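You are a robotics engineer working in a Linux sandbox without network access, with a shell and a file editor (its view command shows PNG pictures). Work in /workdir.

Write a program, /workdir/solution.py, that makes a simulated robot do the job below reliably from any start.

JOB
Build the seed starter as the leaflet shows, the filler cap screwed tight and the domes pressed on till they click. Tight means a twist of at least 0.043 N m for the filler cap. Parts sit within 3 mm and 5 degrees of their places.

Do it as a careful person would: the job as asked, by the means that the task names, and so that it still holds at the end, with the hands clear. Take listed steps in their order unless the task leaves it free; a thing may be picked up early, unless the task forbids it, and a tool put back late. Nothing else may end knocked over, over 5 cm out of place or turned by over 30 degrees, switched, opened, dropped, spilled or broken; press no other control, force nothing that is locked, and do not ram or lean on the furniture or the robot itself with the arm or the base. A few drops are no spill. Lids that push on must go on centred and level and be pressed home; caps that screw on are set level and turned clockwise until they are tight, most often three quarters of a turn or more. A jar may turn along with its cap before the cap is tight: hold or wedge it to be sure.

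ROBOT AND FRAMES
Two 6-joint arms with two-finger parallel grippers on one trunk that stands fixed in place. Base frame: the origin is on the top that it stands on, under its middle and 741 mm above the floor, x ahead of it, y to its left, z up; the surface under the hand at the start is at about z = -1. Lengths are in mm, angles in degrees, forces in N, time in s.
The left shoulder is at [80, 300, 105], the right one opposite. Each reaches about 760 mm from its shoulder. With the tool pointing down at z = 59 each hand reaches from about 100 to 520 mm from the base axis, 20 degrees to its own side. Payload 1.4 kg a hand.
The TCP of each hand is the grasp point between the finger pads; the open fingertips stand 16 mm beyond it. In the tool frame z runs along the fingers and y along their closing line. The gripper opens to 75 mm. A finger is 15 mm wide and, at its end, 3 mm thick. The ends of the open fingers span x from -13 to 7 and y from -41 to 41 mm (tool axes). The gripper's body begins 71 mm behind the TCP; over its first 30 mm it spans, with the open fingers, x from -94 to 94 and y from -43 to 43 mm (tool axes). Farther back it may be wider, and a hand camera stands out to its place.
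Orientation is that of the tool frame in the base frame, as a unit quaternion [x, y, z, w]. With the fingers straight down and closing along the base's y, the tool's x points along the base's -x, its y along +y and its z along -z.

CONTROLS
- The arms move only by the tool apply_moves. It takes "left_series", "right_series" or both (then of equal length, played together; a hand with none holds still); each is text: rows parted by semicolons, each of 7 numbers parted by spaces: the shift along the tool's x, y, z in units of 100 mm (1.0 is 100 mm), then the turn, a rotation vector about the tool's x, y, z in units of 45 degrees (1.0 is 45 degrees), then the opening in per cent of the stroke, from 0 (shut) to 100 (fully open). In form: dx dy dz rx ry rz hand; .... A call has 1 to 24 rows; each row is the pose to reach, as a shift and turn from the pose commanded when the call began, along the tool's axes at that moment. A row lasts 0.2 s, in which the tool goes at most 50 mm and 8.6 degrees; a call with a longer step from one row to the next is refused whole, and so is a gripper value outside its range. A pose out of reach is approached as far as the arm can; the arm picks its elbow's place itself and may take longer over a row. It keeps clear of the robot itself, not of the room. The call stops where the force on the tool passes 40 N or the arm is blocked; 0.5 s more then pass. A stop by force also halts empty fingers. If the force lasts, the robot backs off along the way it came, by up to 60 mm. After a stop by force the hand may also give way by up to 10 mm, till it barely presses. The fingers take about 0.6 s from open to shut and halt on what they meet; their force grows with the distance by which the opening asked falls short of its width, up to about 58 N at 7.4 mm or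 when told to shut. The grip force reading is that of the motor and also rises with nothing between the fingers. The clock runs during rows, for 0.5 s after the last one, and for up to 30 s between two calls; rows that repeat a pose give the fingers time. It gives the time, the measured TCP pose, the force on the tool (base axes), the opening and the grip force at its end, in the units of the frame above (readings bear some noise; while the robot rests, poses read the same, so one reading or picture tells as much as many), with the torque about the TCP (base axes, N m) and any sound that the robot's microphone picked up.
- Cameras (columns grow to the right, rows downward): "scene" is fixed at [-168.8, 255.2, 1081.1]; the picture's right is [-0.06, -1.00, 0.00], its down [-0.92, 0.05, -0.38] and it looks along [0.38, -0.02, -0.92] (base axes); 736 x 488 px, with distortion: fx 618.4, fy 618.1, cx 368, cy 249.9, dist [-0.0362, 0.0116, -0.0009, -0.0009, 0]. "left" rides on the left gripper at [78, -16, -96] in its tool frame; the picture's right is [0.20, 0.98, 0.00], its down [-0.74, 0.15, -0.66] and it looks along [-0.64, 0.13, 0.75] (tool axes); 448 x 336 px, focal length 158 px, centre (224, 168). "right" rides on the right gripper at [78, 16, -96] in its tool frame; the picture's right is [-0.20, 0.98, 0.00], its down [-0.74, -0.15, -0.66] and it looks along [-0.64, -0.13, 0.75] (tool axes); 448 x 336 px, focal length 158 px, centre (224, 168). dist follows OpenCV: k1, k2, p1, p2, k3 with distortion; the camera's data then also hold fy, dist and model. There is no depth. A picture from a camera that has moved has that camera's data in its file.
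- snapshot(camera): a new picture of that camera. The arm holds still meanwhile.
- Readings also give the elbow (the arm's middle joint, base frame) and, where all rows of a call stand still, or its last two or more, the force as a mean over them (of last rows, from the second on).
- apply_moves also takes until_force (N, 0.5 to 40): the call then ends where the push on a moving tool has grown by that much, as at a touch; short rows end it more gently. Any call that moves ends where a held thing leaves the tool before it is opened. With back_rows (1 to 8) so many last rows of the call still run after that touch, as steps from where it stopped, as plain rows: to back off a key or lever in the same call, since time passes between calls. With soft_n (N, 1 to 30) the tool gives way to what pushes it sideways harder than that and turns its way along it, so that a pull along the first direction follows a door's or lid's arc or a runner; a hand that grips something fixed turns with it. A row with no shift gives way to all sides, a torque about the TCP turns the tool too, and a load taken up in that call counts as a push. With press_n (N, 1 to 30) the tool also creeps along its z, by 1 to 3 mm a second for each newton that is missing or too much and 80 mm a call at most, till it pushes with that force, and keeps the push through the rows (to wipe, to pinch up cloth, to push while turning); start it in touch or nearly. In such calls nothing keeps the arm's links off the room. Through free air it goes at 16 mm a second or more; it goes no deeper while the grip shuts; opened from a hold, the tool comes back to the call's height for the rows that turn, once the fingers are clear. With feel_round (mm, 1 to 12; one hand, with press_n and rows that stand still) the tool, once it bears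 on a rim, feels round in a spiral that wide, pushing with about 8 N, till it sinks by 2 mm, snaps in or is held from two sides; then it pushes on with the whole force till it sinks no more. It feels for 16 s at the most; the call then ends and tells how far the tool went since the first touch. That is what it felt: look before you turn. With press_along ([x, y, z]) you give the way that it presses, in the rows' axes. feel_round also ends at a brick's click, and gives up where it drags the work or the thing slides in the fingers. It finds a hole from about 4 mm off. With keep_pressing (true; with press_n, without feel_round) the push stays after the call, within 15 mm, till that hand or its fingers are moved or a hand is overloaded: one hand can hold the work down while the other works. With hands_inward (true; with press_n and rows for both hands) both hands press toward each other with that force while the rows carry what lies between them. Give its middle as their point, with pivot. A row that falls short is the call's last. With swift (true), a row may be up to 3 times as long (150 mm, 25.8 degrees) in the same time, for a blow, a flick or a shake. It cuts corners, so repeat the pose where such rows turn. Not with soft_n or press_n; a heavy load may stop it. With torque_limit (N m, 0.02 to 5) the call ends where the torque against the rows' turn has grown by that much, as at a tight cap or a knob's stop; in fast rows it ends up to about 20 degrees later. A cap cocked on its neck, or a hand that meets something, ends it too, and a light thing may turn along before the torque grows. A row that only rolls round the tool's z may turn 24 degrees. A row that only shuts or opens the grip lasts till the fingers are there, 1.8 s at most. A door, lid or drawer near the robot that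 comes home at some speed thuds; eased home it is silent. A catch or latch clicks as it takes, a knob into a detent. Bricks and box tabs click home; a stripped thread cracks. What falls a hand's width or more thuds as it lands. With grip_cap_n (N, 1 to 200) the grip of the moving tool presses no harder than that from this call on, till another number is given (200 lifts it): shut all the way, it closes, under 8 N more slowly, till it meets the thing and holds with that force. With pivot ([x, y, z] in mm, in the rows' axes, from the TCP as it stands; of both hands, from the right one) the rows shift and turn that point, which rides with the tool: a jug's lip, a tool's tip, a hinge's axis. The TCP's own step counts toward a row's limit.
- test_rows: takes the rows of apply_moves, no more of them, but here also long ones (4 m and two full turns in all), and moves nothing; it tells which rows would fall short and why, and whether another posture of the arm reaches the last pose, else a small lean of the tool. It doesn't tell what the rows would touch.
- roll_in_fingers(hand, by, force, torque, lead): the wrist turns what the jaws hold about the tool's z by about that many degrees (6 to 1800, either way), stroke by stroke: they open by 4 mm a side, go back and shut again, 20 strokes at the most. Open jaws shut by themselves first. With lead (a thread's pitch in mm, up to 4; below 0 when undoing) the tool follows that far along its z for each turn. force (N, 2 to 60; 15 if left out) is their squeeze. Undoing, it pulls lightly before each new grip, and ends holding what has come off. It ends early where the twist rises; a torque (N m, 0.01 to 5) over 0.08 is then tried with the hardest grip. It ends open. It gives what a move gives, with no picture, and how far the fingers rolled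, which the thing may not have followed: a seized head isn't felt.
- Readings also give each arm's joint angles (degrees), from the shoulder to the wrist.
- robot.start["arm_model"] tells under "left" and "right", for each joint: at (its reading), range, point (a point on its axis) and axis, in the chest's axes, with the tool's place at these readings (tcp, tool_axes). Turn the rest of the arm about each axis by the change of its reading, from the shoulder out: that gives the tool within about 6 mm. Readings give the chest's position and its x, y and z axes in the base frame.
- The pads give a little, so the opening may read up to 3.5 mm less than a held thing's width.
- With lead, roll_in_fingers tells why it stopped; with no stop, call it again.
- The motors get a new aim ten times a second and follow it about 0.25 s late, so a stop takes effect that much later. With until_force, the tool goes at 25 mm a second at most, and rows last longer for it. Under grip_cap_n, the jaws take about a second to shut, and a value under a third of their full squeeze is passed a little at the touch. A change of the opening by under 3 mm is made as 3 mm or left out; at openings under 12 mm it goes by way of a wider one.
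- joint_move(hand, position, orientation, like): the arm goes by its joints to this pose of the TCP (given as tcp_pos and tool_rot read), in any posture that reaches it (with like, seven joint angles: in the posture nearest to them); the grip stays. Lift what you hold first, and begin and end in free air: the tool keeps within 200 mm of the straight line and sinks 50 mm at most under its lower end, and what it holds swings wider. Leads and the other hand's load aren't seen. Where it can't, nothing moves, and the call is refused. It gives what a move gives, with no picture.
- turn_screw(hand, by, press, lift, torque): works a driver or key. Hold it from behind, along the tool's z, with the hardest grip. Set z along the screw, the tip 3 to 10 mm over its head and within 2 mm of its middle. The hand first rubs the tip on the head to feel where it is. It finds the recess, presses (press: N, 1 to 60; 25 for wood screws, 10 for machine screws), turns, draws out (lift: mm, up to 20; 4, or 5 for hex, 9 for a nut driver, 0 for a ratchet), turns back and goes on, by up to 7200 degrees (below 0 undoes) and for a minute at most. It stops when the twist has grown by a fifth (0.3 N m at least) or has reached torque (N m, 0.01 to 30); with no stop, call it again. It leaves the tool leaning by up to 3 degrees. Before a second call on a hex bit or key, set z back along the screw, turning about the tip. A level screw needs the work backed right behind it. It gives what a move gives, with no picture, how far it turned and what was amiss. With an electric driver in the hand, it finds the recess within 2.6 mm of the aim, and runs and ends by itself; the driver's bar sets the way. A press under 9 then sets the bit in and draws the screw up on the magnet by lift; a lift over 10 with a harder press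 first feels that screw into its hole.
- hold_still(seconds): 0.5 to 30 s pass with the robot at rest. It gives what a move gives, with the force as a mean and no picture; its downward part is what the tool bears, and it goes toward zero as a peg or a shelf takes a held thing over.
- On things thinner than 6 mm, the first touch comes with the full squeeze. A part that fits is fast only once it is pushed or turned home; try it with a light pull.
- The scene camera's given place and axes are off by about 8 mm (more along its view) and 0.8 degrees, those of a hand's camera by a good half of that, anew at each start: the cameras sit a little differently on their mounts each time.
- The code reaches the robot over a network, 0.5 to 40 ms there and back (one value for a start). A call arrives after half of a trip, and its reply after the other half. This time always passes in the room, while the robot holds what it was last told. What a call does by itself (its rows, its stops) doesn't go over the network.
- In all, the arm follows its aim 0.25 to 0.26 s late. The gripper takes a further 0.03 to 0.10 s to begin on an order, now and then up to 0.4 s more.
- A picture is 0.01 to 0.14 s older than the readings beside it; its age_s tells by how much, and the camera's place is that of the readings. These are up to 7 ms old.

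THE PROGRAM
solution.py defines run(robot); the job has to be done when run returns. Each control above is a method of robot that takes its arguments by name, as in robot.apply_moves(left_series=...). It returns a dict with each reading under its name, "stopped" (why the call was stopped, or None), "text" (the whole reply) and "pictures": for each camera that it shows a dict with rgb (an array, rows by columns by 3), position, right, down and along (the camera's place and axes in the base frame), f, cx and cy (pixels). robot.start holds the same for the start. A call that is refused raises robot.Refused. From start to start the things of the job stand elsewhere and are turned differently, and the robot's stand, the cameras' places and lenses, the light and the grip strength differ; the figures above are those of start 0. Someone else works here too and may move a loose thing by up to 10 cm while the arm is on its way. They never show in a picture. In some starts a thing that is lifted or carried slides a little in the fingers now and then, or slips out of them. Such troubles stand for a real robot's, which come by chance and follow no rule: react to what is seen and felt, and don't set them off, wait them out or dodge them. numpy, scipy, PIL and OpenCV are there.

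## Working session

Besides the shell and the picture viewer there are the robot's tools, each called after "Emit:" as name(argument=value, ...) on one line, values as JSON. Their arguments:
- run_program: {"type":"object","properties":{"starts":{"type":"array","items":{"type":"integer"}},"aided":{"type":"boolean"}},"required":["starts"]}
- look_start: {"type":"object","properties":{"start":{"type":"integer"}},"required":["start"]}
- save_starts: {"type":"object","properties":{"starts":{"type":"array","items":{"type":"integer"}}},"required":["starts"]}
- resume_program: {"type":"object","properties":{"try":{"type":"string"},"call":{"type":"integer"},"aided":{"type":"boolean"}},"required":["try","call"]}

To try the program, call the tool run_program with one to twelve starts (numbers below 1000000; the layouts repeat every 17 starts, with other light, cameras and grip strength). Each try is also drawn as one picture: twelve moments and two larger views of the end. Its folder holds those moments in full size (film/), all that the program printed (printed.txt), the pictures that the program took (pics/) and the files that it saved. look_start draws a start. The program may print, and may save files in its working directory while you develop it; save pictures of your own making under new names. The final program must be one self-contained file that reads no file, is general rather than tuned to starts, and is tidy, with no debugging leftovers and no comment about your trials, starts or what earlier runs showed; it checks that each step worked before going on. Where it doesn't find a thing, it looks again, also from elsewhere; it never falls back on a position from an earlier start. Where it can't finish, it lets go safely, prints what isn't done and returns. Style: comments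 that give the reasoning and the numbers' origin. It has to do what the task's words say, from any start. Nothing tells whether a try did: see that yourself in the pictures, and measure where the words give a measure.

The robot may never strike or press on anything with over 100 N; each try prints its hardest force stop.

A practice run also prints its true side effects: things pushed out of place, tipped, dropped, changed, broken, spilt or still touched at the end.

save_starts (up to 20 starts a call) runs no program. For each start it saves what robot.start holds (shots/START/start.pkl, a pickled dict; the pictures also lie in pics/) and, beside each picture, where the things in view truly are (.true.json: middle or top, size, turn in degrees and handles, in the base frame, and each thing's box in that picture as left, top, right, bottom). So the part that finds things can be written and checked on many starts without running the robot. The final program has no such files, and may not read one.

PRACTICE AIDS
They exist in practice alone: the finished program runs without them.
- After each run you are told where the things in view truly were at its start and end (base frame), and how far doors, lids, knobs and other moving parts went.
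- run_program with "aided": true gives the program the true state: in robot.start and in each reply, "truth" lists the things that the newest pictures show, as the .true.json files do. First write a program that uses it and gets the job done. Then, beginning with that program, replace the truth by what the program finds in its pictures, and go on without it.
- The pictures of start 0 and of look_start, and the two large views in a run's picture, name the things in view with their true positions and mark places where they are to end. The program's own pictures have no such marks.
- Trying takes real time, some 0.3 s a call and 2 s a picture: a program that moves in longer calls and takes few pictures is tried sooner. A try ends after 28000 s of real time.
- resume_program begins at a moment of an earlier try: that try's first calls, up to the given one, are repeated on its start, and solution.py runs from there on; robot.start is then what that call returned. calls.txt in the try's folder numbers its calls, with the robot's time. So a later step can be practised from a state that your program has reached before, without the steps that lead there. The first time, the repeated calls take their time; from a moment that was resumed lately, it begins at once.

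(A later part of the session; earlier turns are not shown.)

```bash
cd /workdir && cat src/d_see.py
```

```text
# ---------------------------------------------------------------- pictures

COLOUR_BINS = (48, 48, 10)


def colour_bins(rgb):
    """Histogram cell of each colour: two hue axes and a coarse brightness, as the exposure varies."""
    r, g, b = np.moveaxis(np.asarray(rgb, np.float32), -1, 0)
    total = r + g + b + 24
    cell = [((r - g) / total + 0.35) / 0.02, ((b - (r + g) / 2) / total + 0.5) / 0.022, np.log2(total / 24) / 0.5]
    return np.ravel_multi_index([c.astype(int) for c in cell], COLOUR_BINS, mode="clip")


class View:
    """One hand camera picture, ready for finding edges and colours in it."""

    def __init__(self, picture):
        self.rgb = np.ascontiguousarray(picture["rgb"], np.uint8)
        self.f = picture["f"]
        self.centre = np.array([picture["cx"], picture["cy"]]) - 0.5
        self.size = np.array(self.rgb.shape[1::-1])
        # Hue counts for more than brightness, so that shadows make weaker edges than parts do.
        ycc = cv2.cvtColor(self.rgb.astype(np.float32), cv2.COLOR_RGB2YCrCb) * np.float32([1, 1.5, 1.5])
        self.image = cv2.GaussianBlur(ycc, (0, 0), 0.6)
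        self.colours = colour_bins(cv2.GaussianBlur(self.rgb, (0, 0), 0.8))
        self.camera = self.hidden = self._edge_maps = None
        self.maps = {}  # how much each pixel looks like a thing, by that thing (mostly a palette) and by blur

    @property
    def eye(self):
        return self.camera[:3, 3]

    def likeness(self, thing, blur=0):
        if (thing, blur) not in self.maps:
            self.maps[thing, blur] = (cv2.GaussianBlur(self.likeness(thing), (0, 0), blur) if blur
                                      else thing.likeness(self.colours))
        return self.maps[thing, blur]

    def project(self, points):
        """Pixels and depths of world points."""
        Q = (points - self.camera[:3, 3]) @ self.camera[:3, :3]
        return Q[..., :2] / np.maximum(Q[..., 2:], 1e-3) * self.f + self.centre, Q[..., 2]

    def rays(self, pixels):
        return np.c_[(pixels - self.centre) / self.f, np.ones(len(pixels))] @ self.camera[:3, :3].T

    def index(self, pixels):
        cell = np.clip(pixels + 0.5, 0, self.size - 1).astype(int)
        return cell[..., 1], cell[..., 0]

    def shows(self, points):
        pixels, depth = self.project(points)
        return (depth > 15) & ~self.hidden[self.index(pixels)]

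    def across(self, edges):
        """For edge points: the pixel, the direction across the edge (outward on a
        silhouette), the pixels moved that way per mm of each axis, and a weight."""
        pixels, depth = self.project(edges[:, 0])
        along = (self.project(edges[:, 0] + 0.1 * edges[:, 1])[0] - pixels) * 10
        normal = unit(np.c_[along[:, 1], -along[:, 0]])
        slope = np.c_[normal * self.f, -(normal * (pixels - self.centre)).sum(1)] / depth[:, None]
        slope = slope @ self.camera[:3, :3].T
        side = np.where((slope * edges[:, 2]).sum(1) < 0, -1, 1)[:, None]
        return pixels, normal * side, slope * side, np.minimum(norm(along) * SPACING / 3, 1)

    def steps(self, pixels, normal, reach):
        """Where the picture changes across each edge point: offsets in pixels and strengths of 0 to 1."""
        s = np.arange(-reach - 1, reach + 1.1, 0.5)
        profile = 0
        for k in (-1, 0, 1):
            at = (pixels + k * normal[:, ::-1] * (-1, 1))[:, None] + s[:, None] * normal[:, None]
            profile = profile + cv2.remap(self.image, at.astype(np.float32), None, cv2.INTER_CUBIC,
                                          borderMode=cv2.BORDER_REPLICATE) / 3
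        change = norm(profile[:, 2:] - profile[:, :-2])
        a, b, c = change[:, :-2], change[:, 1:-1], change[:, 2:]
        peak = (b > a) & (b >= c)
        offsets = s[2:-2] + 0.25 * (a - c) / np.minimum(a - 2 * b + c, -1e-6) * peak
        # A step counts less if it is as faint as the grain, or the halo of a stronger one beside it.
        return offsets, peak * b * b / (b * b + 16) * b / (maximum_filter1d(b, 11, axis=1) + 1e-6)

    def edge_maps(self):
        """Edge strength for eight directions, sharp and blurred, less its mean in the surroundings."""
        if self._edge_maps is None:
            gx, gy = cv2.Sobel(self.image, cv2.CV_32F, 1, 0) / 8, cv2.Sobel(self.image, cv2.CV_32F, 0, 1) / 8
            slopes = [norm(gx * np.cos(a) + gy * np.sin(a)).astype(np.float32) for a in np.arange(8) * np.pi / 8]
            strong = [np.maximum(slopes[k] - 1.5 * slopes[(k + 4) % 8], 0) for k in range(8)]
            strong = [g / (g + 5) for g in strong]
            self._edge_maps = np.array([[gain * (cv2.GaussianBlur(g, (0, 0), blur) - 0.7 * cv2.GaussianBlur(g, (0, 0), 5))
                                         for g in strong] for blur, gain in ((0.7, 1.5), (2, 2.5))])
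        return self._edge_maps

    def judge(self, edges, owner, things, origin):
        """A function that tells how well shifts and turns about origin lay edge points on the picture's edges,
        with their owners' colours inside. For each it gives a sum of marks, and what that is to be divided by."""
        _, normal, _, weight = self.across(edges)
        direction = np.round(np.arctan2(normal[:, 1], normal[:, 0]) * 8 / np.pi).astype(int) % 8
        rim = norm(edges[:, 2]) > 0

        def marks(d, blur):
            turns = Rotation.from_rotvec(d[:, 3:]).as_matrix().transpose(0, 2, 1)
            at = self.project((edges[:, 0] - origin) @ turns + (origin + d[:, None, :3]))[0]
            maps = np.array([self.likeness(thing, blur) for thing in things])
            inside, outside = (maps[(owner, *self.index(at + s * (1 + blur) * normal))] for s in (-1, 1))
            fit = self.edge_maps()[(int(blur > 1), direction, *self.index(at))] * min(1, 2 / blur)
            fit = fit + np.where(rim, inside - 0.7 * outside, 0.25 * (inside + outside))
            counted = weight * ~self.hidden[self.index(at)]
            return np.array([(fit * counted).sum(1), 0.8 * counted.sum(1) + 0.2 * weight.sum() + 3])

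        return marks


def nearest_step(offsets, strengths, expected, width):
    """The step that best agrees with the expected offset, and how well."""
    merit = strengths * np.exp(-0.5 * ((offsets - expected[:, None]) / np.reshape(width, (-1, 1))) ** 2)
    best = np.arange(len(merit)), merit.argmax(1)
    return offsets[best], merit[best]


class Palette:
    """A part's colours under this start's light, learnt from the pictures."""

    def __init__(self, rough):
        self.polished = rough is None  # then it takes on the colours around it, which tell nothing
        guess = np.zeros(COLOUR_BINS)
        guess.flat[colour_bins(rough or (0, 0, 0))] = 30
        self.guess = gaussian_filter(guess, (2.2, 2.5, 1.3))
        self.own = np.zeros(COLOUR_BINS)
        self.other = np.zeros(COLOUR_BINS)

    @staticmethod
    def count(cells):
        return np.bincount(cells.ravel(), minlength=np.prod(COLOUR_BINS)).reshape(COLOUR_BINS).astype(float)

    def likeness(self, colours):
        """For each pixel, from 0 to 1, how much likelier its colour is on the part than off it."""
        if self.polished:
            return np.full(colours.shape, 0.5, np.float32)
        own = self.guess + gaussian_filter(self.own, (0.7, 0.7, 0.8))
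        other = gaussian_filter(self.other + self.count(colours[::6, ::6]), (0.7, 0.7, 0.8))
        own, other = own / own.sum(), other / other.sum()
        return (own / (own + 2 * other + 1e-5)).astype(np.float32).ravel()[colours]


# ---------------------------------------------------------------- what is where

def spread(shift, twist, pivot=(0, 0, 0), axes=np.eye(3)):
    """Covariance of a pose that may be off by shift (mm) and by twist (degrees) about the pivot."""
    lever = np.eye(6)
    lever[:3, 3:] = np.cross(np.eye(3), pivot)
    root = lever @ np.kron(np.eye(2), axes) * np.r_[shift * np.ones(3), np.radians(twist) * np.ones(3)]
    return root @ root.T


class Part:
    """A rigid thing, placed in the axes of what carries it: another part, the hand or (None) the room."""

    def __init__(self, name, kind, palette, parent, place, slot):
        self.name, self.kind, self.palette = name, kind, palette
        self.solids = SHAPES[kind]
        self.box = np.array([np.min([s.box[0] for s in self.solids], 0), np.max([s.box[1] for s in self.solids], 0)])
        points = np.vstack([s.edges[:, 0] for s in self.solids])
        self.points = points[np.unique((points // 9).astype(int), axis=0, return_index=True)[1]]
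        self.parent, self.place = parent, place
        self.slot = slice(slot, slot + 6)
        self.lost = False
        self.missed = 0  # pictures in a row that should have shown it and did not
        # From the last picture: how many of its edge points should show, and
        # the shares of them and of its area that look right.
        self.shown = self.edge_match = self.colour_match = 0.0

    @property
    def seen(self):
        return self.shown >= 10 and self.edge_match > 0.45 and self.colour_match > 0.35

    def chain(self):
        """The part and those that carry it."""
        return [self] + (self.parent.chain() if isinstance(self.parent, Part) else [])

    @property
    def in_hand(self):
        return self.chain()[-1].parent == HAND


HAND = "hand"
Sighting = namedtuple("Sighting", "parent place flat")  # flat: it rests on a level surface
SHAPE_DOUBT = 0.8  # mm; so a small part's seeming size tells next to nothing of its distance
NUDGE = spread((5, 5, 0.01), (0.01, 0.01, 2))  # what a careless touch does to a standing thing
# Places in the estimate: the camera on its mount; five rows of joint errors
# (zero, flex under the motor's torque, play, sag under the arm's weight, and a
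# rest that fades as the arm moves on); the stand's height and lean; the scale.
CAMERA, JOINT_ERRORS, STAND, SCALE = slice(0, 6), slice(6, 36), slice(36, 42), 42
FADING = slice(30, 36)


class World:
    """One Kalman estimate of the arm's errors and of every part's pose.

    The world's z = 0 is the board's top. Each picture is matched with the
    edges that the shapes should show in it, the fingers' included, so the
    camera, the fingers and the parts all come out in the same axes.
    """

    def __init__(self, arm):
        self.arm = arm
        self.random = np.random.default_rng(0)
        self.board = Part("board", "board", Palette((130, 90, 55)), None, pose(), SCALE + 1)
        self.parts = {"board": self.board}
        palettes = {}
        for name, kind, colour, spot in PACKING:
            self.parts[name] = Part(name, kind, palettes.setdefault(colour, Palette(colour)), self.board,
                                    pose(np.array(spot[:3]) * USUAL_SCALE, rz(spot[3])), SCALE + 1 + 6 * len(self.parts))
        big = np.array([1, 1, 1, 0, 0, 0.0])
        wrist = 1 - big
        self.errors = np.r_[np.zeros(12), -0.04 * big - 0.5 * wrist, -0.12, 0, 0, -0.04 * np.ones(3), np.zeros(18), USUAL_SCALE]
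        sigma = np.r_[4, 4, 4, np.radians([0.6] * 3), 0.01, 1.5, 1.5, 2.5, 2.5, 4, 0.03 * big + 0.25 * wrist,
                      0.07, 0.01, 0.01, 0.07 * np.ones(3), 0.03 * big + 0.3 * wrist, 0.07 * big + 0.12 * wrist,
                      0.01, 0.01, 8, np.radians([0.6, 0.6, 0.001]), 0.04]
        self.errors[STAND][2] = -6  # the board is 9 mm thick and the table a little below the base
        self.fading = sigma[FADING] ** 2
        self.doubt = np.diag(np.r_[sigma ** 2, np.ones(6 * len(self.parts))])
        self.moved = np.zeros(len(self.doubt))  # tentative changes, not yet weighed against the doubt
        for part in self.parts.values():
            self.put(part, part.parent, part.place, spread((1, 1, 0.1), (0.1, 0.1, 0.7)))
        self.last_q = arm.q.copy()
        self.view = None

    @property
    def scale(self):
        return self.errors[SCALE]

    def error_terms(self, q, lead):
        """What the five rows of joint errors are multiplied by, with the aims leading by lead."""
        weight = self.arm.gravity(q)
        motor = STIFFNESS * lead - weight
        return np.array([np.ones(6), motor, np.tanh(motor / [0.3, 0.3, 0.3, 0.1, 0.1, 0.1]), weight, np.ones(6)])

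    def joint_error(self, q, lead):
        return (self.errors[JOINT_ERRORS].reshape(5, 6) * self.error_terms(q, lead)).sum(0)

    def joints(self):
        """The true joint angles."""
        return self.arm.q + self.joint_error(self.arm.q, self.arm.aim - self.arm.q)

    def stand(self):
        foot = pose(self.arm.points[0])
        return nudged(foot, self.errors[STAND]) @ inv(foot)

    def tool(self):
        return self.stand() @ self.arm.tool(self.joints())

    def where(self, part):
        if part is None:
            return pose()
        return self.tool() if part == HAND else self.where(part.parent) @ part.place

    def spot(self, part, point):
        """The pose of a point of a part's shape."""
        return self.where(part) @ pose(np.array(point) * self.scale)

    def put(self, part, parent, place, doubt):
        """Take a part to be at this place of a (new) parent, forgetting what was known of it."""
        part.parent, part.place, part.lost, part.missed = parent, place, False, 0
        self.doubt[part.slot] = self.doubt[:, part.slot] = self.moved[part.slot] = 0
        self.doubt[part.slot, part.slot] = doubt

    def loosen(self, part, doubt):
        self.doubt[part.slot, part.slot] += doubt

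    def shift(self, d):
        grown = 1 + d[SCALE] / self.scale
        self.errors += d[:SCALE + 1]
        self.moved += d
        for part in self.parts.values():
            if isinstance(part.parent, Part):
                part.place = pose(part.place[:3, 3] * grown, part.place[:3, :3])
            part.place = nudged(part.place, d[part.slot])

    def layout(self):
        """The pose of each part whose place is known."""
        poses = {None: pose(), HAND: self.tool()}
        for part in sorted(self.parts.values(), key=lambda p: len(p.chain())):
            if not part.lost and part.parent in poses:
                poses[part] = poses[part.parent] @ part.place
        return {part: T for part, T in poses.items() if isinstance(part, Part)}

    def standing(self, without=()):
        return {part: T for part, T in self.layout().items() if not part.in_hand and part not in without}

    # ---- what a picture should show

    def aim_view(self):
        """Set the picture's camera pose, and mask the gripper and the picture's rim."""
        view, tool = self.view, self.tool()
        view.camera = tool @ nudged(MOUNT, self.errors[CAMERA])
        mask = np.ones(view.size[::-1], np.uint8)
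        mask[2:-2, 2:-2] = 0
        for hull in finger_hulls(self.arm.gap) + [lattice((-90, -48, -150), (10, 48, -65), 200)]:
            cv2.fillConvexPoly(mask, cv2.convexHull(view.project(carry(tool, hull))[0].round().astype(np.int32)), 1)
        view.hidden = cv2.dilate(mask, np.ones((5, 5), np.uint8)) > 0

    def hits(self, rays, layout, eye=None):
< truncated lines 302-435 >
...] + [True])
            usable[:-1] &= [p.in_hand or not hand_only for p in layout]
            d = np.zeros(len(prior))
            for narrowing in (1, 1, 0.85, 0.7, 0.7):
                found, merit = nearest_step(offsets, strengths, J @ d, width * narrowing)
                match = np.bincount(owner, merit * weight, len(shown)) / (shown + 1e-6)
                # Errors along one part's edges go together, so many points tell little more than a few dozen.
                trust = usable * np.clip((match - 0.25) / 0.25, 0, 1) / (0.25 * width ** 2 * (1 + shown / 40))
                weighted = J.T * (merit * weight * trust[owner])
                information = prior + weighted @ J
                d = np.linalg.solve(information, weighted @ found - prior[:, :n] @ (self.moved / units))
            self.shift(d[:n] * units)
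            self.aim_view()
        self.doubt = np.linalg.inv(information)[:n, :n] * np.outer(units, units)
        self.doubt = (self.doubt + self.doubt.T) / 2
        self.moved[:] = 0
        merit = nearest_step(offsets, strengths, J @ d, 1.0)[1]
        match = np.bincount(owner, merit * weight, len(shown)) / (shown + 1e-6)
        for part in self.parts.values():
            part.shown = 0.0
        for k, part in enumerate(layout):
            part.shown, part.edge_match = shown[k], match[k]
        self.learn_colours(trust_colours)
        for part in layout:
            absent = part.shown > 25 and part.edge_match < 0.45 and part.colour_match < 0.3
            part.missed = 0 if part.seen else part.missed + absent
        return (match[:-1] @ shown[:-1]) / (shown[:-1].sum() + 1e-6)

    def learn_colours(self, trust_colours):
        layout = self.layout()
        colours, owner = self.match_colours(layout)
        for palette in {part.palette for part in layout}:
            mine = [(k, p) for k, p in enumerate(layout) if p.palette is palette]
            sure = [k for k, p in mine if p.shown > 12 and p.edge_match > 0.6
                    and (p.colour_match > 0.35 or not trust_colours or not palette.own.any())]
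            palette.own += palette.count(colours[np.isin(owner, sure)])
            if sure:
                palette.other += palette.count(colours[~np.isin(owner, [k for k, _ in mine])])

    # ---- searching a picture

    def best_fit(self, judges, doubt, tries, blurs):
        """The shift and turn, within the doubt, that the judges of one or more pictures like best, after its
        score of up to about 1.5. Random draws are bred on ever sharper maps."""
        values, vectors = np.linalg.eigh(doubt)
        root = vectors * np.sqrt(np.maximum(values, 0))

        def score(draws, blur):
            total, count = sum(marks(draws @ root.T, blur) for marks in judges)
            return total / count - 0.002 * (draws ** 2).sum(1)

        draws = self.random.normal(size=(tries, 6))
        draws[0] = 0
        for k, blur in enumerate(blurs):
            scores = np.concatenate([score(some, blur) for some in np.array_split(draws, len(draws) // 200 + 1)])
            best = draws[np.argsort(-scores)[:12]]
            a, b, c = best[self.random.integers(len(best), size=(3, 108))]
            draws = np.vstack([best, a + 0.8 * (b - c) * self.random.random((108, 1))
                               + self.random.normal(size=(108, 6)) * self.random.random((108, 1)) * 0.3 * 0.8 ** k])
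        return scores.max(), root @ best[0]

    def moved_to(self, group, T):
        """The poses of a group of parts if the first were at T."""
        move = T @ inv(self.where(group[0]))
        return {part: move @ self.where(part) for part in group}

    def search(self, group, T, doubt, tries, blurs, views=()):
        """The pose near T, within the doubt (world axes), at which the first part of the group, and the
        others with it, best fit the views (or else the last picture). Returns the score and the pose."""
        layout, judges = {**self.layout(), **self.moved_to(group, T)}, []
        for view in views or [self.view]:
            edges = [self.outline(part, layout[part], view) for part in group]
            owner = np.repeat(np.arange(len(group)), [len(e) for e in edges])
            edges = np.concatenate(edges)
            pixels, depth = view.project(edges[:, 0])
            keep = np.flatnonzero((depth > 15) & (np.abs(pixels - view.centre) < view.centre + 20).all(1))
            keep = keep[::len(keep) // (250 * min(len(group), 4)) + 1]
            keep = keep[self.unhidden(edges[keep, 0], layout, view)]
            if len(keep) >= 8:
                things = [part if (part, 0) in view.maps else part.palette for part in group]
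                judges.append(view.judge(edges[keep], owner[keep], things, T[:3, 3]))
        if not judges:
            return 0.0, T
        score, d = self.best_fit(judges, doubt, tries, blurs)
        return score, nudged(T, d)

    def close_in(self, group, T, doubt, views=()):
        """Search from coarse to fine, with as many stages as the doubt calls for."""
        reach = min(100, norm(group[0].box[1] - group[0].box[0]) / 2)
        blur = np.sqrt(np.trace(doubt[:3, :3]) + reach ** 2 * np.trace(doubt[3:, 3:]))
        score = 0
        for wide, tries, blurs in ((15, 1500, (12, 12, 8, 8, 5, 3, 2)), (4, 300, (5, 3, 3, 2, 2, 1, 1)),
                                   (1.5, 150, (3, 2, 2, 1, 1, 1))):
            if blur > wide:
                score, T = self.search(group, T, doubt, tries, np.minimum(blurs, 1 + reach // 8), views)
                doubt, blur = doubt * (wide / blur) ** 2, wide
        return score, T

    def find_fingers(self):
        """Place the camera roughly on its mount, by where the dark fingers show."""
        view, tool = self.view, self.tool()
        view.hidden = np.zeros_like(view.hidden)
        view.maps[HAND, 0] = 1 / (1 + (view.image[..., 0] / 70) ** 4)
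        edges = self.finger_edges()
        judge = view.judge(edges, np.zeros(len(edges), int), [HAND], tool[:3, 3])
        d = self.best_fit([judge], spread(5, 0.5), 1500, (4, 3, 2, 2, 2, 1, 1, 1, 1))[1]
        self.errors[CAMERA] = offset(inv(nudged(tool, d)) @ view.camera, MOUNT)
        self.aim_view()

    def family(self, part):
        """The part and all that it carries."""
        return sorted((p for p in self.parts.values() if part in p.chain() and (p is part or not p.lost)),
                      key=lambda p: len(p.chain()))

    def realign(self, part, jump):
        """Line a part up with the picture, coarse to fine. Beyond its usual doubt, it may have jumped (a covariance
        in its carrier's axes). That needs clear proof: one edge laid on its neighbour can fit a little better, too."""
        group = [p for p in self.layout() if part in p.chain() and p is not self.board]
        if sum(self.view.shows(self.outline(p, self.where(p), self.view)[:, 0]).sum() for p in group) < 30:
            return  # scraps at the picture's rim would fit anywhere
        start = self.where(group[0])
        H = self.leverage(group[0])
        usual = 2 * H @ self.doubt @ H.T
        stayed = self.search(group, start, usual, 1, (1,))[0]
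        near, T_near = (0, start) if part.in_hand else self.close_in(group, start, usual)
        far, T_far = self.close_in(group, start, usual + H[:, part.slot] @ jump @ H[:, part.slot].T)
        if far > max(0.45, stayed + 0.2): note('realign', part.name, float(stayed), float(near), float(far), d6(offset(T_far, start)))  # dev
        proof = min(0.3, 0.35 * stayed) if part.in_hand else 0.3  # the bare mast never scores high
        if far > max(0.45, stayed + proof, near + 0.06):
            self.loosen(part, jump)
            self.believe(group[0], T_far)
        elif near > max(0.45, stayed + 0.06):
            self.believe(group[0], T_near)

    def look(self, *watched, first=False, hand_only=False):
        """Take a picture and bring the estimate up to date, allowing that the watched parts
        have been pushed and that the held one has slid. Returns the share of edges that fit."""
        self.snap()
        if first:
            self.find_fingers()
        if not hand_only:
            self.realign(self.board, NUDGE)
        for part in self.layout():
            if part.parent == HAND:
                # Its weight or a push slides it up or down, or swings it about the line between the pads.
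                slide = spread((0, 0, 4), 0, axes=self.tool()[:3, :3].T)
                self.realign(part, slide + spread((2, 0.2, 0.2), (0.3, 3, 0.5), -part.place[:3, 3]))
            elif part in watched and not hand_only:
                self.realign(part, NUDGE if part.parent is self.board else spread(1.5, 2))
        return self.absorb((3, 2, 1.4, 1), trust_colours=False) if first else self.absorb(hand_only=hand_only)

    # ---- finding a part that is not where it was

    def floor(self, point, layout):
        """The height of the surface under a point, and the part that it belongs to. The table counts as the board's."""
        depth = self.hits(-Z[None], layout, point)[:, 0]
        if np.isinf(depth.min()):
            return self.board.box[0, 2] * self.scale, self.board
        return point[2] - depth.min(), list(layout)[depth.argmin()]

    def resting(self, part, point, R):
        """The pose of a part that is turned by R and rests on a level surface, with its middle over the point."""
        middle = R @ part.box.mean(0)
        return pose(point - self.scale * np.r_[middle[:2], (part.points @ R[2]).min(initial=0)], R)

    def stray_patches(self, part, layout):
        """Make the part a map of its own, with the known parts struck from its colour. Returns rays to its best patches."""
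        view = self.view
        grid = np.moveaxis(np.mgrid[1:view.size[1]:3, 1:view.size[0]:3], 0, -1)[..., ::-1]
        rays = view.rays(grid.reshape(-1, 2))
        depth = self.hits(rays, layout)
        owner = np.where(np.isfinite(depth.min(0)), depth.argmin(0), len(layout)).reshape(grid.shape[:2])
        owner = cv2.resize(owner.astype(np.uint8), tuple(view.size), interpolation=cv2.INTER_NEAREST)
        stray = np.full(owner.shape, 0.3, np.float32) if part.palette.polished else view.likeness(part.palette).copy()
        for k, known in enumerate(layout):
            area = owner == k
            if part.palette.polished:
                stray[area] = 1 - view.likeness(known.palette)[area]
            elif known.palette is part.palette:
                stray[cv2.dilate(np.uint8(area), np.ones((5, 5), np.uint8)) > 0] = 0
            elif known.kind not in ("board", "tank", "deck"):
                stray[area] *= 1 - view.likeness(known.palette)[area]
        # Only patches on or beside the board count.
        ground = carry(inv(layout[self.board]), view.eye + rays * view.eye[2] / np.maximum(-rays[:, 2:], 1e-3))
        near = (self.board.solids[0].distance(ground / self.scale) < 120).reshape(grid.shape[:2])
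        patches = gaussian_filter((stray * ~view.hidden)[1::3, 1::3] * near, 1 + norm(part.box[1] - part.box[0]) / 60)
        found = []
        while len(found) < 4 and patches.max() > 0.2:
            pixel = grid.reshape(-1, 2)[patches.argmax()]
            found.append(view.rays(pixel[None])[0])
            patches[norm(grid - pixel) < 25] = 0
        view.maps.setdefault((part, 0), stray)
        return found

    def guesses_on(self, ray, part, layout):
        """The ways in which a part may rest with its middle near a ray: its carrier, pose, doubt and whether it is flat."""
        eye, size = self.view.eye, norm(part.box[1] - part.box[0])
        behind = eye + ray * min(self.hits(ray[None], layout).min(), 1000)
        level_ways = [np.eye(3)] + FALLEN.get(part.kind, [])
        for k, R in enumerate(level_ways + LEANING.get(part.kind, [])):
            flat = k < len(level_ways)
            half = carry(self.resting(part, np.zeros(3), R), part.box.mean(0) * self.scale)[2]
            # Broad parts keep their heading roughly; what topples may point anywhere.
            toppled = size < 210 and 1 < tilt_of(R) < 179
            twist = 15 if size > 210 else 30 if toppled else SYMMETRY[part.kind] and 50
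            # It rests on what lies behind it in the picture, else on the board or the table.
            for level in (behind[2], 0, self.board.box[0, 2] * self.scale) if flat else (0,):
                middle = eye + ray * (level + half - eye[2]) / ray[2]
                height, parent = self.floor(middle, layout) if flat else (0, self.board)
                if abs(height - level) < 2:
                    for heading in range(0, 360, 90 if toppled else 360):
                        T = self.resting(part, np.r_[middle[:2], height], rz(yaw_of(self.where(part)) + heading) @ R)
                        shift, lean = (0, 0) if flat else (6, 8)
                        yield parent, T, spread((size / 5, size / 5, shift), (lean, lean, twist), middle - T[:3, 3]), flat
                    break

    def seek(self, part, likely=(), earlier=()):
        """Search the whole picture for a part: at the likely places (Sightings), and resting in any way wherever its
        colour shows. It has to fit the earlier views as well, which settles its depth and lean. Returns a Sighting or None."""
        group, views = self.family(part), [*earlier, self.view]
        layout = self.standing(group)
        rays = self.stray_patches(part, layout)

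        def fitted(parent, T, doubt, flat):
            score, T = self.close_in(group, T, doubt, views)
            note('  guess', parent.name, int(tilt_of(T)), T[:3, 3], int(yaw_of(T)), flat, float(score)) if score > 0.5 else 0  # dev
            # The likelier ways win a tie. One view alone leaves a free pose much room to fit by chance.
            return score - (0.05 * (tilt_of(T) > 20) + 0.15 * (not flat)) / len(views), parent, T, flat

        found = [fitted(parent, self.where(parent) @ place, spread((4, 4, 0), (0, 0, 4)) if flat else spread(4, 4), flat)
                 for parent, place, flat in likely]
        found += [fitted(*guess) for ray in rays for guess in self.guesses_on(ray, part, layout)]
        # The best few may fit better still if they are propped up by something.
        for _, parent, T, _ in sorted(found, key=first_item)[-4:]:
            for _ in range(2):
                found.append(fitted(parent, T, spread(6, 8, T[:3, :3] @ part.box.mean(0)), False))
                T = found[-1][2]
        # An empty hole has edges much like those of its part, so the colours have to be there as well.
        for _, parent, T, flat in sorted((guess for guess in found if guess[0] > 0.55), key=first_item, reverse=True):
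            self.match_colours({**layout, **self.moved_to(group, T)})
            if max(member.colour_match for member in group) > 0.3:
                self.last_score = _, [self.search(group, T, np.eye(6), 1, (1,), [v])[0] for v in views]  # dev
                return Sighting(parent, inv(self.where(parent)) @ T, flat)
        return None
```

```bash
cd /workdir && sed -n 300,437p src/d_see.py
```

```text
    def hits(self, rays, layout, eye=None):
        """For each part, how far along each ray from the eye (or the camera) it is met."""
        eye = self.view.eye if eye is None else eye
        found = np.full((max(len(layout), 1), len(rays)), np.inf)
        for k, (part, T) in enumerate(layout.items()):
            e, d = carry(inv(T), eye) / self.scale, rays @ T[:3, :3] / self.scale
            middle, reach = part.box.mean(0) - e, norm(part.box[1] - part.box[0]) / 2
            near = norm(np.cross(unit(d), middle)) < reach
            if near.any():
                found[k, near] = np.min([s.first_hit(e, d[near]) for s in part.solids], 0)
        return found

    def outline(self, part, T, view):
        eye = carry(inv(T), view.eye) / self.scale
        edges = np.concatenate([s.outline(eye) for s in part.solids])
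        if part.kind == "dome":  # smooth: only its silhouette makes an edge
            edges = edges[norm(edges[:, 2]) > 0]
        edges = edges @ T[:3, :3].T
        edges[:, 0] = edges[:, 0] * self.scale + T[:3, 3]
        return edges

    def finger_edges(self):
        tool = self.tool()
        edges = finger_outline(self.arm.gap) @ tool[:3, :3].T
        edges[:, 0] += tool[:3, 3]
        return edges

    def unhidden(self, points, layout, view):
        rays = points - view.eye
        return (1 - self.hits(rays, layout, view.eye).min(0)) * norm(rays) < 0.7

    def expected_edges(self, layout):
        """All edge points that should show, and the number of the part that each is on."""
        edges = [self.outline(part, T, self.view) for part, T in layout.items()]
        owner = np.repeat(np.arange(len(edges)), [len(e) for e in edges])
        edges = np.concatenate(edges)
        keep = np.flatnonzero(self.view.shows(edges[:, 0]))
        keep = keep[self.unhidden(edges[keep, 0], layout, self.view)]
        fingers = self.finger_edges()
        fingers = fingers[self.unhidden(fingers[:, 0], layout, self.view)]
        return np.vstack([edges[keep], fingers]), np.r_[owner[keep], np.full(len(fingers), len(layout))]

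    def leverage(self, part):
        """How a part (or the hand) seems to shift and turn before the camera with each number of the estimate."""
        origin = self.where(part)[:3, 3]

        def about(point, R=np.eye(3)):
            return np.block([[R, np.cross(R.T, origin - point).T], [0 * R, R]])

        tool, stand = self.tool(), self.stand()
        H = np.zeros((6, len(self.doubt)))
        H[:, CAMERA] = -about(self.view.eye, tool[:3, :3])
        if part == HAND:
            return H
        if not part.in_hand:
            per_joint = -about(tool[:3, 3], stand[:3, :3]) @ self.arm.jacobian(self.joints())
            H[:, JOINT_ERRORS] = np.tile(per_joint, 5) * self.error_terms(self.arm.q, self.arm.aim - self.arm.q).ravel()
            H[:, STAND] = -about(carry(stand, self.arm.points[0]))
        T = tool if part.in_hand else pose()
        for link in part.chain()[::-1]:
            H[:, link.slot] = about(carry(T, link.place[:3, 3]), T[:3, :3])
            H[:3, SCALE] += isinstance(link.parent, Part) * T[:3, :3] @ link.place[:3, 3] / self.scale
            T = T @ link.place
        return H

    def sensitivity(self, points, slope, owner, layout):
        """How many pixels each edge point moves across its edge with each number of the estimate, and
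        with each part seeming stretched along its axes, as bevels, glare and blur make it seem."""
        J, stretch = np.zeros((len(points), len(self.doubt))), np.zeros((len(points), len(layout), 3))
        for k, (part, T) in enumerate([*layout.items(), (HAND, self.tool())]):
            rows = owner == k
            if not rows.any():
                continue
            arms = points[rows] - T[:3, 3]
            J[rows] = np.c_[slope[rows], np.cross(arms, slope[rows])] @ self.leverage(part)
            if part != HAND:
                J[rows, SCALE] += (slope[rows] * arms).sum(1) / self.scale
                outward = 2 * (arms @ T[:3, :3] / self.scale - part.box.mean(0)) / (part.box[1] - part.box[0])
                stretch[rows, k] = slope[rows] @ T[:3, :3] * outward * SHAPE_DOUBT
        return J, stretch.reshape(len(points), -1)

    def believe(self, part, T):
        """Change the estimate, as little as it takes, so that the part shows where T shows now."""
        seen = inv(self.view.camera) @ T
        for _ in range(3):
            H = self.leverage(part)
            miss = offset(self.view.camera @ seen, self.where(part))
            self.shift(self.doubt @ H.T @ np.linalg.solve(H @ self.doubt @ H.T + spread(0.1, 0.05), miss))
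            self.aim_view()

    # ---- learning from a picture

    def snap(self):
        """Take a picture; what may have changed since the last one becomes less certain."""
        picture = self.arm.robot.snapshot(camera="left")["pictures"]["left"]
        self.view = View(picture)
        keep = 0.9 * np.exp(-np.abs(self.arm.q - self.last_q).max() / 15)
        self.last_q = self.arm.q.copy()
        self.errors[FADING] *= keep
        self.doubt[FADING] *= keep
        self.doubt[:, FADING] *= keep
        self.doubt[FADING, FADING] += np.diag(self.fading * (1 - keep ** 2))
        self.doubt[CAMERA, CAMERA] += spread(0.03, 0.01)
        for part in self.parts.values():
            self.loosen(part, spread((0.08, 0.03, 0.15), (0.03, 0.1, 0.05), -part.place[:3, 3]) if part.parent == HAND
                        else spread((0.15, 0.15, 0.02), (0.01, 0.01, 0.05)))
        self.aim_view()

    def match_colours(self, layout):
        """Rate how much of each part's area has its colour; returns the pixels' colours and owners."""
        view = self.view
        pixels = np.argwhere(~view.hidden[1::3, 1::3])[:, ::-1] * 3 + 1
        depth = self.hits(view.rays(pixels), layout)
        owner = np.where(np.isfinite(depth.min(0)), depth.argmin(0), -1)
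        for k, part in enumerate(layout):
            area = pixels[owner == k]
            part.colour_match = view.likeness(part.palette)[view.index(area)].mean() if len(area) else 0.0
        return view.colours[view.index(pixels)], owner

    def absorb(self, widths=(2.0, 1.0), trust_colours=True, hand_only=False):
        """Fit the estimate to the picture's edges, looking for them in ever narrower bands."""
        view, layout, n = self.view, self.layout(), len(self.doubt)
        units = np.sqrt(np.diag(self.doubt))
        prior = block_diag(np.linalg.inv(self.doubt / np.outer(units, units)), np.eye(3 * len(layout)))
        self.match_colours(layout)
        for width in widths:
            layout = self.layout()
            edges, owner = self.expected_edges(layout)
            pixels, normal, slope, weight = view.across(edges)
            offsets, strengths = view.steps(pixels, normal, int(2 * width + 2.5))
            J, stretch = self.sensitivity(edges[:, 0], slope, owner, layout)
            J = np.c_[J * units, stretch]
            shown = np.bincount(owner, weight, len(layout) + 1)
            # A part that is not where it was must not drag the rest along.
            usable = np.array([p.colour_match > 0.25 or p is self.board or not trust_colours for p in layout] + [True])
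            usable[:-1] &= [p.in_hand or not hand_only for p in layout]
            d = np.zeros(len(prior))
```

```bash
cd /workdir && cat src/f_hand.py
```

```text
# ---------------------------------------------------------------- taking and setting

ANY_WAY = range(-180, 180, 15)
FINGERTIP = 16.3  # mm beyond the TCP
STANDOFF = 40.0  # the hand comes and goes along its fingers, over this distance
LIFT, HIGH_LIFT = 28, 52  # the pellets' tray is 20 mm deep, the baskets' rack and the mast's holder up to 42 mm

# The squeeze (N) for each kind of part: light for peat and thin plastic, hard for what is held far from its middle.
SQUEEZE = {"pump": 25, "deck": 45, "cap": 12, "basket": 12, "pellet": 5, "dome": 16, "mast": 50, "lamp": 50}
# The ways to take a part, best first: its width there, the spot for the
# fingertips, headings and tilts. Tall parts need a tilt, as the wrist cannot
# point straight down so high up. The deck is held by the web between two holes.
GRIPS = {
    "pump": [(12.8, (0, 0, 38), ANY_WAY, (0, 10, 20))],
    "deck": [(25.5, (x, y, 4), (heading,), (0, 8, 16)) for y, heading in ((-2.5, 0), (2.5, 180)) for x in (5, -57)],
    "cap": [(35, (0, 0, 3), ANY_WAY, (0,))],
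    "basket": [(50, (0, 0, 42), ANY_WAY, (0, 10, 20))],
    "pellet": [(28.3, (0, 0, 44), ANY_WAY, (10, 20, 0, 30))],
    "dome": [(49, (0, 0, 6), ANY_WAY, (0, 10, 20))],
    "mast": [(20, (0, 0, 130), (0, 180), (28, 34))],
    "lamp": [(29, LAMP_SLEEVE + 4 * Z, (0,), (38,))],
}
# Grips that serve to turn a part round or to stand it up; here the fingers aim at the spot. The
# hand's tilts before and after share the quarter turn, which keeps it off the board in both.
ANY_TILT = range(-142, 143, 8)
SPARE_GRIPS = {
    "pump": [(12.8, (0, 0, 48), ANY_WAY, range(-110, 111, 8))],
    "deck": [(26, (NECK_X, 0, 22), ANY_WAY, (0, 15, -15))],
    "cap": [(35, (0, 0, 10), ANY_WAY, (-20, 0, 20))],
    "basket": [(50, (0, 0, 44), ANY_WAY, ANY_TILT)],
    "pellet": [(28.3, (0, 0, 44), ANY_WAY, ANY_TILT)],
    "dome": [(49, (0, 0, 12), ANY_WAY, (-20, 0, 20))],
    "mast": [(20, (0, 0, 146), (0, 180), ANY_TILT), (12, (0, 0, 146), (-90, 90), ANY_TILT)],
    "lamp": [(38.6, (x, -29.6, 11), (-90, 90), (0, 12)) for x in (-32, 32)]
            + [(29, LAMP_SLEEVE + 16 * Z, (0, 180), (-20, 0, 20))],
}
Grip = namedtuple("Grip", "tool width")  # the tool's pose in the part's axes, and the part's width there


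def backed(T, mm=STANDOFF):
    return T @ pose(-mm * Z)


class Handler(Mover):
    """Finds parts, chooses grips, takes parts and sets them down."""

    def __init__(self, robot):
        super().__init__(robot)
        self.memo = {}  # grips and comforts, kept during one choice
        self.stopover = None  # where the held part goes first, if it is only held for turning it round
        self.failed = []  # tool poses at which a grip has failed; the next try prefers another

    def spares_foot(self, T):
        """The camera's middle has to stay 95 mm from the axis of the arm's foot; this is what is left over."""
        return norm(carry(T, MOUNT[:3, 3])[:2] - self.arm.points[0, :2]) - 95

    def comfort(self, T, opening, part, rise):
        """How well the hand can work on a part in this pose and up to rise mm above it: -inf if not at all."""
        if T[2, 2] > -0.45 or abs(T[2, 1]) > 0.45:  # the fingers point down and close about level
            return -np.inf
        key = (*T.round(2).ravel(), opening)
        if key not in self.memo:
            self.memo[key] = -np.inf
            clear = self.clearance([T, raised(T, 8), backed(T)], hand_points(opening), self.world.family(part))
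            foot = min(self.spares_foot(T), self.spares_foot(backed(T)))
            if clear.min() > 0.5 and foot > 0 and self.room(q := self.solve(T)) > 2:
                room = min(self.room(q), self.room(self.solve(raised(T, rise), q)))
                if room > -3 and self.reach(backed(T), q, strict=False) is not None:
                    failures = sum(norm(offset(T, tried) * (1, 1, 1, 20, 20, 20)) < 10 for tried in self.failed)
                    self.memo[key] = (min(*clear[1:], 9) + 0.5 * min(room, 12) + 0.3 * min(foot, 20)
                                      - 0.02 * abs(q[5]) - 5 * failures)
        return self.memo[key]

    def best_turn(self, part, goal, grip):
        """Of the turns that leave a part looking the same at its goal, the handiest: its comfort and the goal so turned."""
        turned = [goal @ pose(R=rz(angle)) for angle in range(0, 360, SYMMETRY[part.kind] or 15)]
        return max([(self.comfort(T @ grip.tool, grip.width + 8, part, 5), T) for T in turned], key=first_item)

    def grips(self, part, spare):
        """The grips for a part, each after what it costs for not being the first choice."""
        scale = self.world.scale
        for i, (width, spot, headings, tilts) in enumerate(GRIPS[part.kind]):
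            for (k, tilt), heading in product(enumerate(tilts), headings):
                yield 3 * i + k, Grip(hand_pose(np.array(spot) * scale + FINGERTIP * Z, heading, tilt), width * scale)
        for i, (width, spot, headings, tilts) in enumerate(SPARE_GRIPS[part.kind] if spare else ()):
            for heading, tilt, depth in product(headings, tilts, (8, 13)):
                yield i + depth - 7, Grip(backed(hand_pose(np.array(spot) * scale, heading, tilt), depth), width * scale)

    def best_grip(self, part, source, goal, spare=False):
        """The grip that best takes a part from the source to the goal (None if none does), after its merit."""
        if (part, spare) not in self.memo:
            self.memo[part, spare] = list(self.grips(part, spare))
        best = -np.inf, None
        rise = HIGH_LIFT if part.kind == "mast" else 15  # the mast has no room to lean until it is out of its holder
        for cost, grip in self.memo[part, spare]:
            merit = self.comfort(source @ grip.tool, grip.width + 14, part, rise) - cost
            if merit > -np.inf:
                best = max(best, (merit + self.best_turn(part, goal, grip)[0], grip), key=first_item)
        return best

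    def free_spots(self, part, turns):
        """Poses on the board, with any of the turns, in which a part has room all round."""
        world, spots = self.world, []
        step = 40 if norm(part.box[1, :2]) > 50 else 80
        points = part.points * world.scale
        for x, y, R in product(range(-250, 120, step), range(-160, 0, 3 * step // 4), turns):
            place = world.resting(part, np.array((x, y, 0)) * world.scale, R)
            overhang = world.board.solids[0].distance(carry(place, points) * (1, 1, 0) / world.scale).max()
            spot = world.where(world.board) @ place
            if overhang < 25 and self.clearance([raised(spot, 15)], points, [part])[0] > 14:
                spots.append(spot)
        return spots

    def views_of(self, point):
        """Hand poses that show a spot from different sides, in the part of the picture that the fingers leave free."""
        bearing = np.degrees(np.arctan2(*(point - self.arm.points[0])[1::-1]))
        views, points = [], self.extent()
        for heading, tilt in ((0, 0), (60, 0), (-60, 0), (0, 22), (100, 0), (-100, 0)):
            for distance in (120, 170, 220):
                T = backed(hand_pose(point, bearing - 90 + heading, tilt), distance)
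                if self.spares_foot(T) > 0 and self.reach(T, strict=False) is not None and self.clearance([T], points)[0] > 20:
                    views.append(T)
                    break
        return views

    def find(self, part):
        """Look for a part where it was last, then round about, until two views agree on how it lies."""
        world = self.world
        likely = [Sighting(part.parent, part.place, False)]
        likely += [Sighting(world.board, pose(np.array(spot[:3]) * world.scale, rz(spot[3])), True)
                   for _, kind, _, spot in PACKING if kind == part.kind]
        likely += [Sighting(world.parts[parent], pose(np.array(seat) * world.scale), False) for name, parent, seat in STEPS
                   if world.parts[name].kind == part.kind]
        last = world.spot(part, part.box.mean(0))[:3, 3] * (1, 1, 0)
        spots = [last + way for way in (0, -130 * X, 140 * Y, -140 * Y, 110 * X)]
        spots += [world.spot(world.board, (x, -70, 0))[:3, 3] for x in (-220, 0, 220)]
        part.lost = True
        if not self.held:
            self.arm.opening = STROKE
        sighted = []
        for spot in spots:
            spot[2] = world.floor(spot + 120 * Z, world.standing())[0]
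            views, latest = self.views_of(spot)[:2], []
            for _ in range(5):
                if not views:
                    break
                self.travel(views.pop(0))
                world.look()
                sighting = world.seek(part, likely + latest)
                if sighting is None:
                    continue
                T, eye = world.where(sighting.parent) @ sighting.place, world.view.camera[:3, 3]
                marks = carry(T, (part.box.mean(0) + [0 * Z, 30 * Z]) * world.scale)
                note('sighted', sighting.parent.name, marks[0], int(tilt_of(sighting.place)), int(yaw_of(sighting.place)), sighting.flat)  # dev
                if any(norm(marks - earlier).max() < 7 and norm(eye - other_eye) > 30 for earlier, other_eye in sighted):
                    slack = spread((2, 2, 0.3), (0.3, 0.3, 2)) if sighting.flat else spread(2, 3)
                    world.put(part, sighting.parent, sighting.place, slack)
                    world.absorb()
                    return
                sighted.append((marks, eye))
                latest = [sighting]
                views = [T for T in self.views_of(marks[0]) if norm(carry(T, MOUNT[:3, 3]) - eye) > 40][:1] + views

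    def look(self):
        """Look at the work. The lamp head, when held, hides all but scraps of it, which would mislead."""
        self.world.look(self.world.parts["tank"], hand_only=self.held is self.world.parts["lamp"])

    def look_at(self, part):
        """Take a look, and make sure that a part is where it was, going by what shows best of it and all it carries."""
        world = self.world
        world.look(part)
        witness = max(world.family(part), key=lambda p: p.shown)
        note('at', witness.name, witness.shown, witness.edge_match, float(witness.colour_match))  # dev
        if self.held and witness.shown < 10:
            return  # the way the hand holds its load leaves the part out of the picture
        moved = not witness.seen
        if part.seen and witness.edge_match < 0.65 and part.parent is world.board and part.kind in ("tank", "deck", "lamp"):
            # Slid along itself, a long part still fits most of its old edges.
            rival = world.seek(part, [Sighting(part.parent, part.place, True)])
            moved = rival and norm(offset(world.where(rival.parent) @ rival.place, world.where(part))[:3]) > 10
        if moved:
            part.lost = True
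            raise Trouble(f"the {part.name} is not where it was")

    def inspect(self, part):
        """Look at a part from two sides, since one view tells little of what lies along its line of sight."""
        self.arm.opening = STROKE
        views = self.views_of(self.world.spot(part, part.box.mean(0))[:3, 3])
        for view in views[:3][-2:]:
            self.travel(view)
            self.look_at(part)

    def shut_on(self, part, width):
        self.fingers(0, grip_cap_n=SQUEEZE[part.kind])
        # The pads give by up to 3.5 mm.
        if not -4.5 < self.arm.gap - width < 2.5:
            raise Trouble(f"the fingers have closed to {self.arm.gap:.0f} mm, not {width:.0f} mm")
        self.arm.least_gap = self.arm.gap - 5

    def open_by(self, mm):
        self.arm.least_gap = -np.inf
        self.fingers(self.arm.gap + mm)

    def take(self, part, grip):
        """Grip a part, lift it free and see how it sits in the hand."""
        world = self.world
        self.failed.append(world.where(part) @ grip.tool)  # until it has worked
        self.arm.opening = grip.width + 14
        self.travel(backed(world.where(part) @ grip.tool))
        self.look_at(part)
        self.glide(backed(world.where(part) @ grip.tool, 20))
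        self.look_at(part)
        self.settle(backed(world.where(part) @ grip.tool, 20), across=2, height=3, degrees=2, tries=2)
        self.glide(world.where(part) @ grip.tool, free=False)
        self.settle(world.where(part) @ grip.tool, across=1.2, height=1.5, tries=3)
        place = inv(world.tool()) @ world.where(part)
        self.shut_on(part, grip.width)
        self.failed.pop()
        self.arm.sounds = ""
        # The closing fingers centre the part between them.
        place[1, 3] -= carry(place, grip.tool[:3, 3])[1]
        world.put(part, HAND, place, spread((1.2, 0.3, 0.5), (0.3, 0.4, 1.5), -place[:3, 3]))
        self.glide(raised(world.tool(), HIGH_LIFT if part.kind in ("basket", "mast") else LIFT), free=False)
        self.look()

    def let_go(self, parent, place):
        """Leave the held part at a place on its new parent, and draw the hand back."""
        self.relax()
        self.world.put(self.held, parent, place, spread((0.6, 0.6, 0.2), (0.1, 0.1, 0.3)))
        self.open_by(9)
        self.glide(backed(self.world.tool()), free=False)

    def own_grip(self):
        return Grip(inv(self.held.place), self.arm.gap)

    def set_down(self):
        """Set the held part down at its stopover or, if it has none, upright on the handiest free spot."""
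        world, part = self.world, self.held
        self.memo.clear()
        spots = self.free_spots(part, [rz(0), rz(35)]) if self.stopover is None else [self.stopover]
        if not spots:
            raise Trouble(f"there is no room to set the {part.name} down")
        spot = max([self.best_turn(part, T, self.own_grip()) for T in spots], key=first_item)[1]
        self.travel(raised(spot, 15) @ inv(part.place))
        self.look()
        if part.kind == "mast":  # it topples from 3.4 degrees on
            self.settle(raised(spot, 15) @ inv(part.place), across=6, height=6, degrees=0.8)
        self.glide(raised(spot, -3) @ inv(part.place), step=4, free=False)
        landed = nudged(spot, offset(world.where(part), spot) * (1, 1, 0, 0, 0, 1))
        self.let_go(world.board, inv(world.where(world.board)) @ landed)

    def grip_for(self, part, source, goal):
        """The grip for fitting a part, after its merit. The mast hardly stands by itself, so any grip will do."""
        best = self.best_grip(part, source, goal)
        return self.best_grip(part, source, goal, True) if part.kind == "mast" and not best[1] else best

    def way_round(self, part, goal):
        """A grip for moving a part, and a free spot where it is turned so that it can be taken the way its
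        goal needs. If it has fallen over and cannot be stood up from there, it is laid down so that it can."""
        all_round = range(0, 360, 45)
        upright = [rz(a) for a in {"lamp": (-15, 10, 35), "pump": all_round}.get(part.kind, [0])]
        lying = [rz(a) @ rx(90) for a in all_round if part.box[1, 2] > 50]
        best = (-np.inf,)
        for turns in (lying, upright) if part.kind == "mast" else (upright, lying):
            for spot in self.free_spots(part, turns):
                if turns is upright or part.kind == "mast":
                    onward = self.grip_for(part, spot, goal)[0]
                else:
                    onward = max(self.best_grip(part, spot, pose(spot[:3, 3] * (1, 1, 0), spot[:3, :3] @ rx(-90) @ R), True)[0]
                                 for R in upright)
                if onward > best[0] + 0.3:
                    merit, grip = self.best_grip(part, self.world.where(part), spot, True)
                    best = max(best, (min(merit + 5, onward), grip, spot), key=first_item)
            if best[0] > -np.inf:
                note('turn round', best[0], best[2][:2, 3], yaw_of(best[2]), tilt_of(best[2]), best[1].tool[:3, 3], 180 - tilt_of(best[1].tool))  # dev
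                return best[1:]
        part.lost = True  # it may not lie as it seemed to
        raise Trouble(f"there is no way to take the {part.name}")

    def fetch(self, part, goal):
        """Have a part in the hand in such a way that it can be brought to the goal. Returns the goal's handiest turn."""
        for _ in range(4):
            if self.held and self.stopover is not None:
                self.set_down()
            self.memo.clear()
            if self.held:
                return self.best_turn(part, goal, self.own_grip())[1]
            merit, grip = self.grip_for(part, self.world.where(part), goal)
            note('grip', merit, self.solve(self.world.where(part) @ grip.tool)) if grip else 0  # dev
            grip, self.stopover = (grip, None) if merit > -np.inf else self.way_round(part, goal)
            self.take(part, grip)
            note('in hand', d6(offset(inv(part.place), grip.tool)), self.arm.gap)  # dev
        raise Trouble(f"the {part.name} does not stay as it is set down")
```

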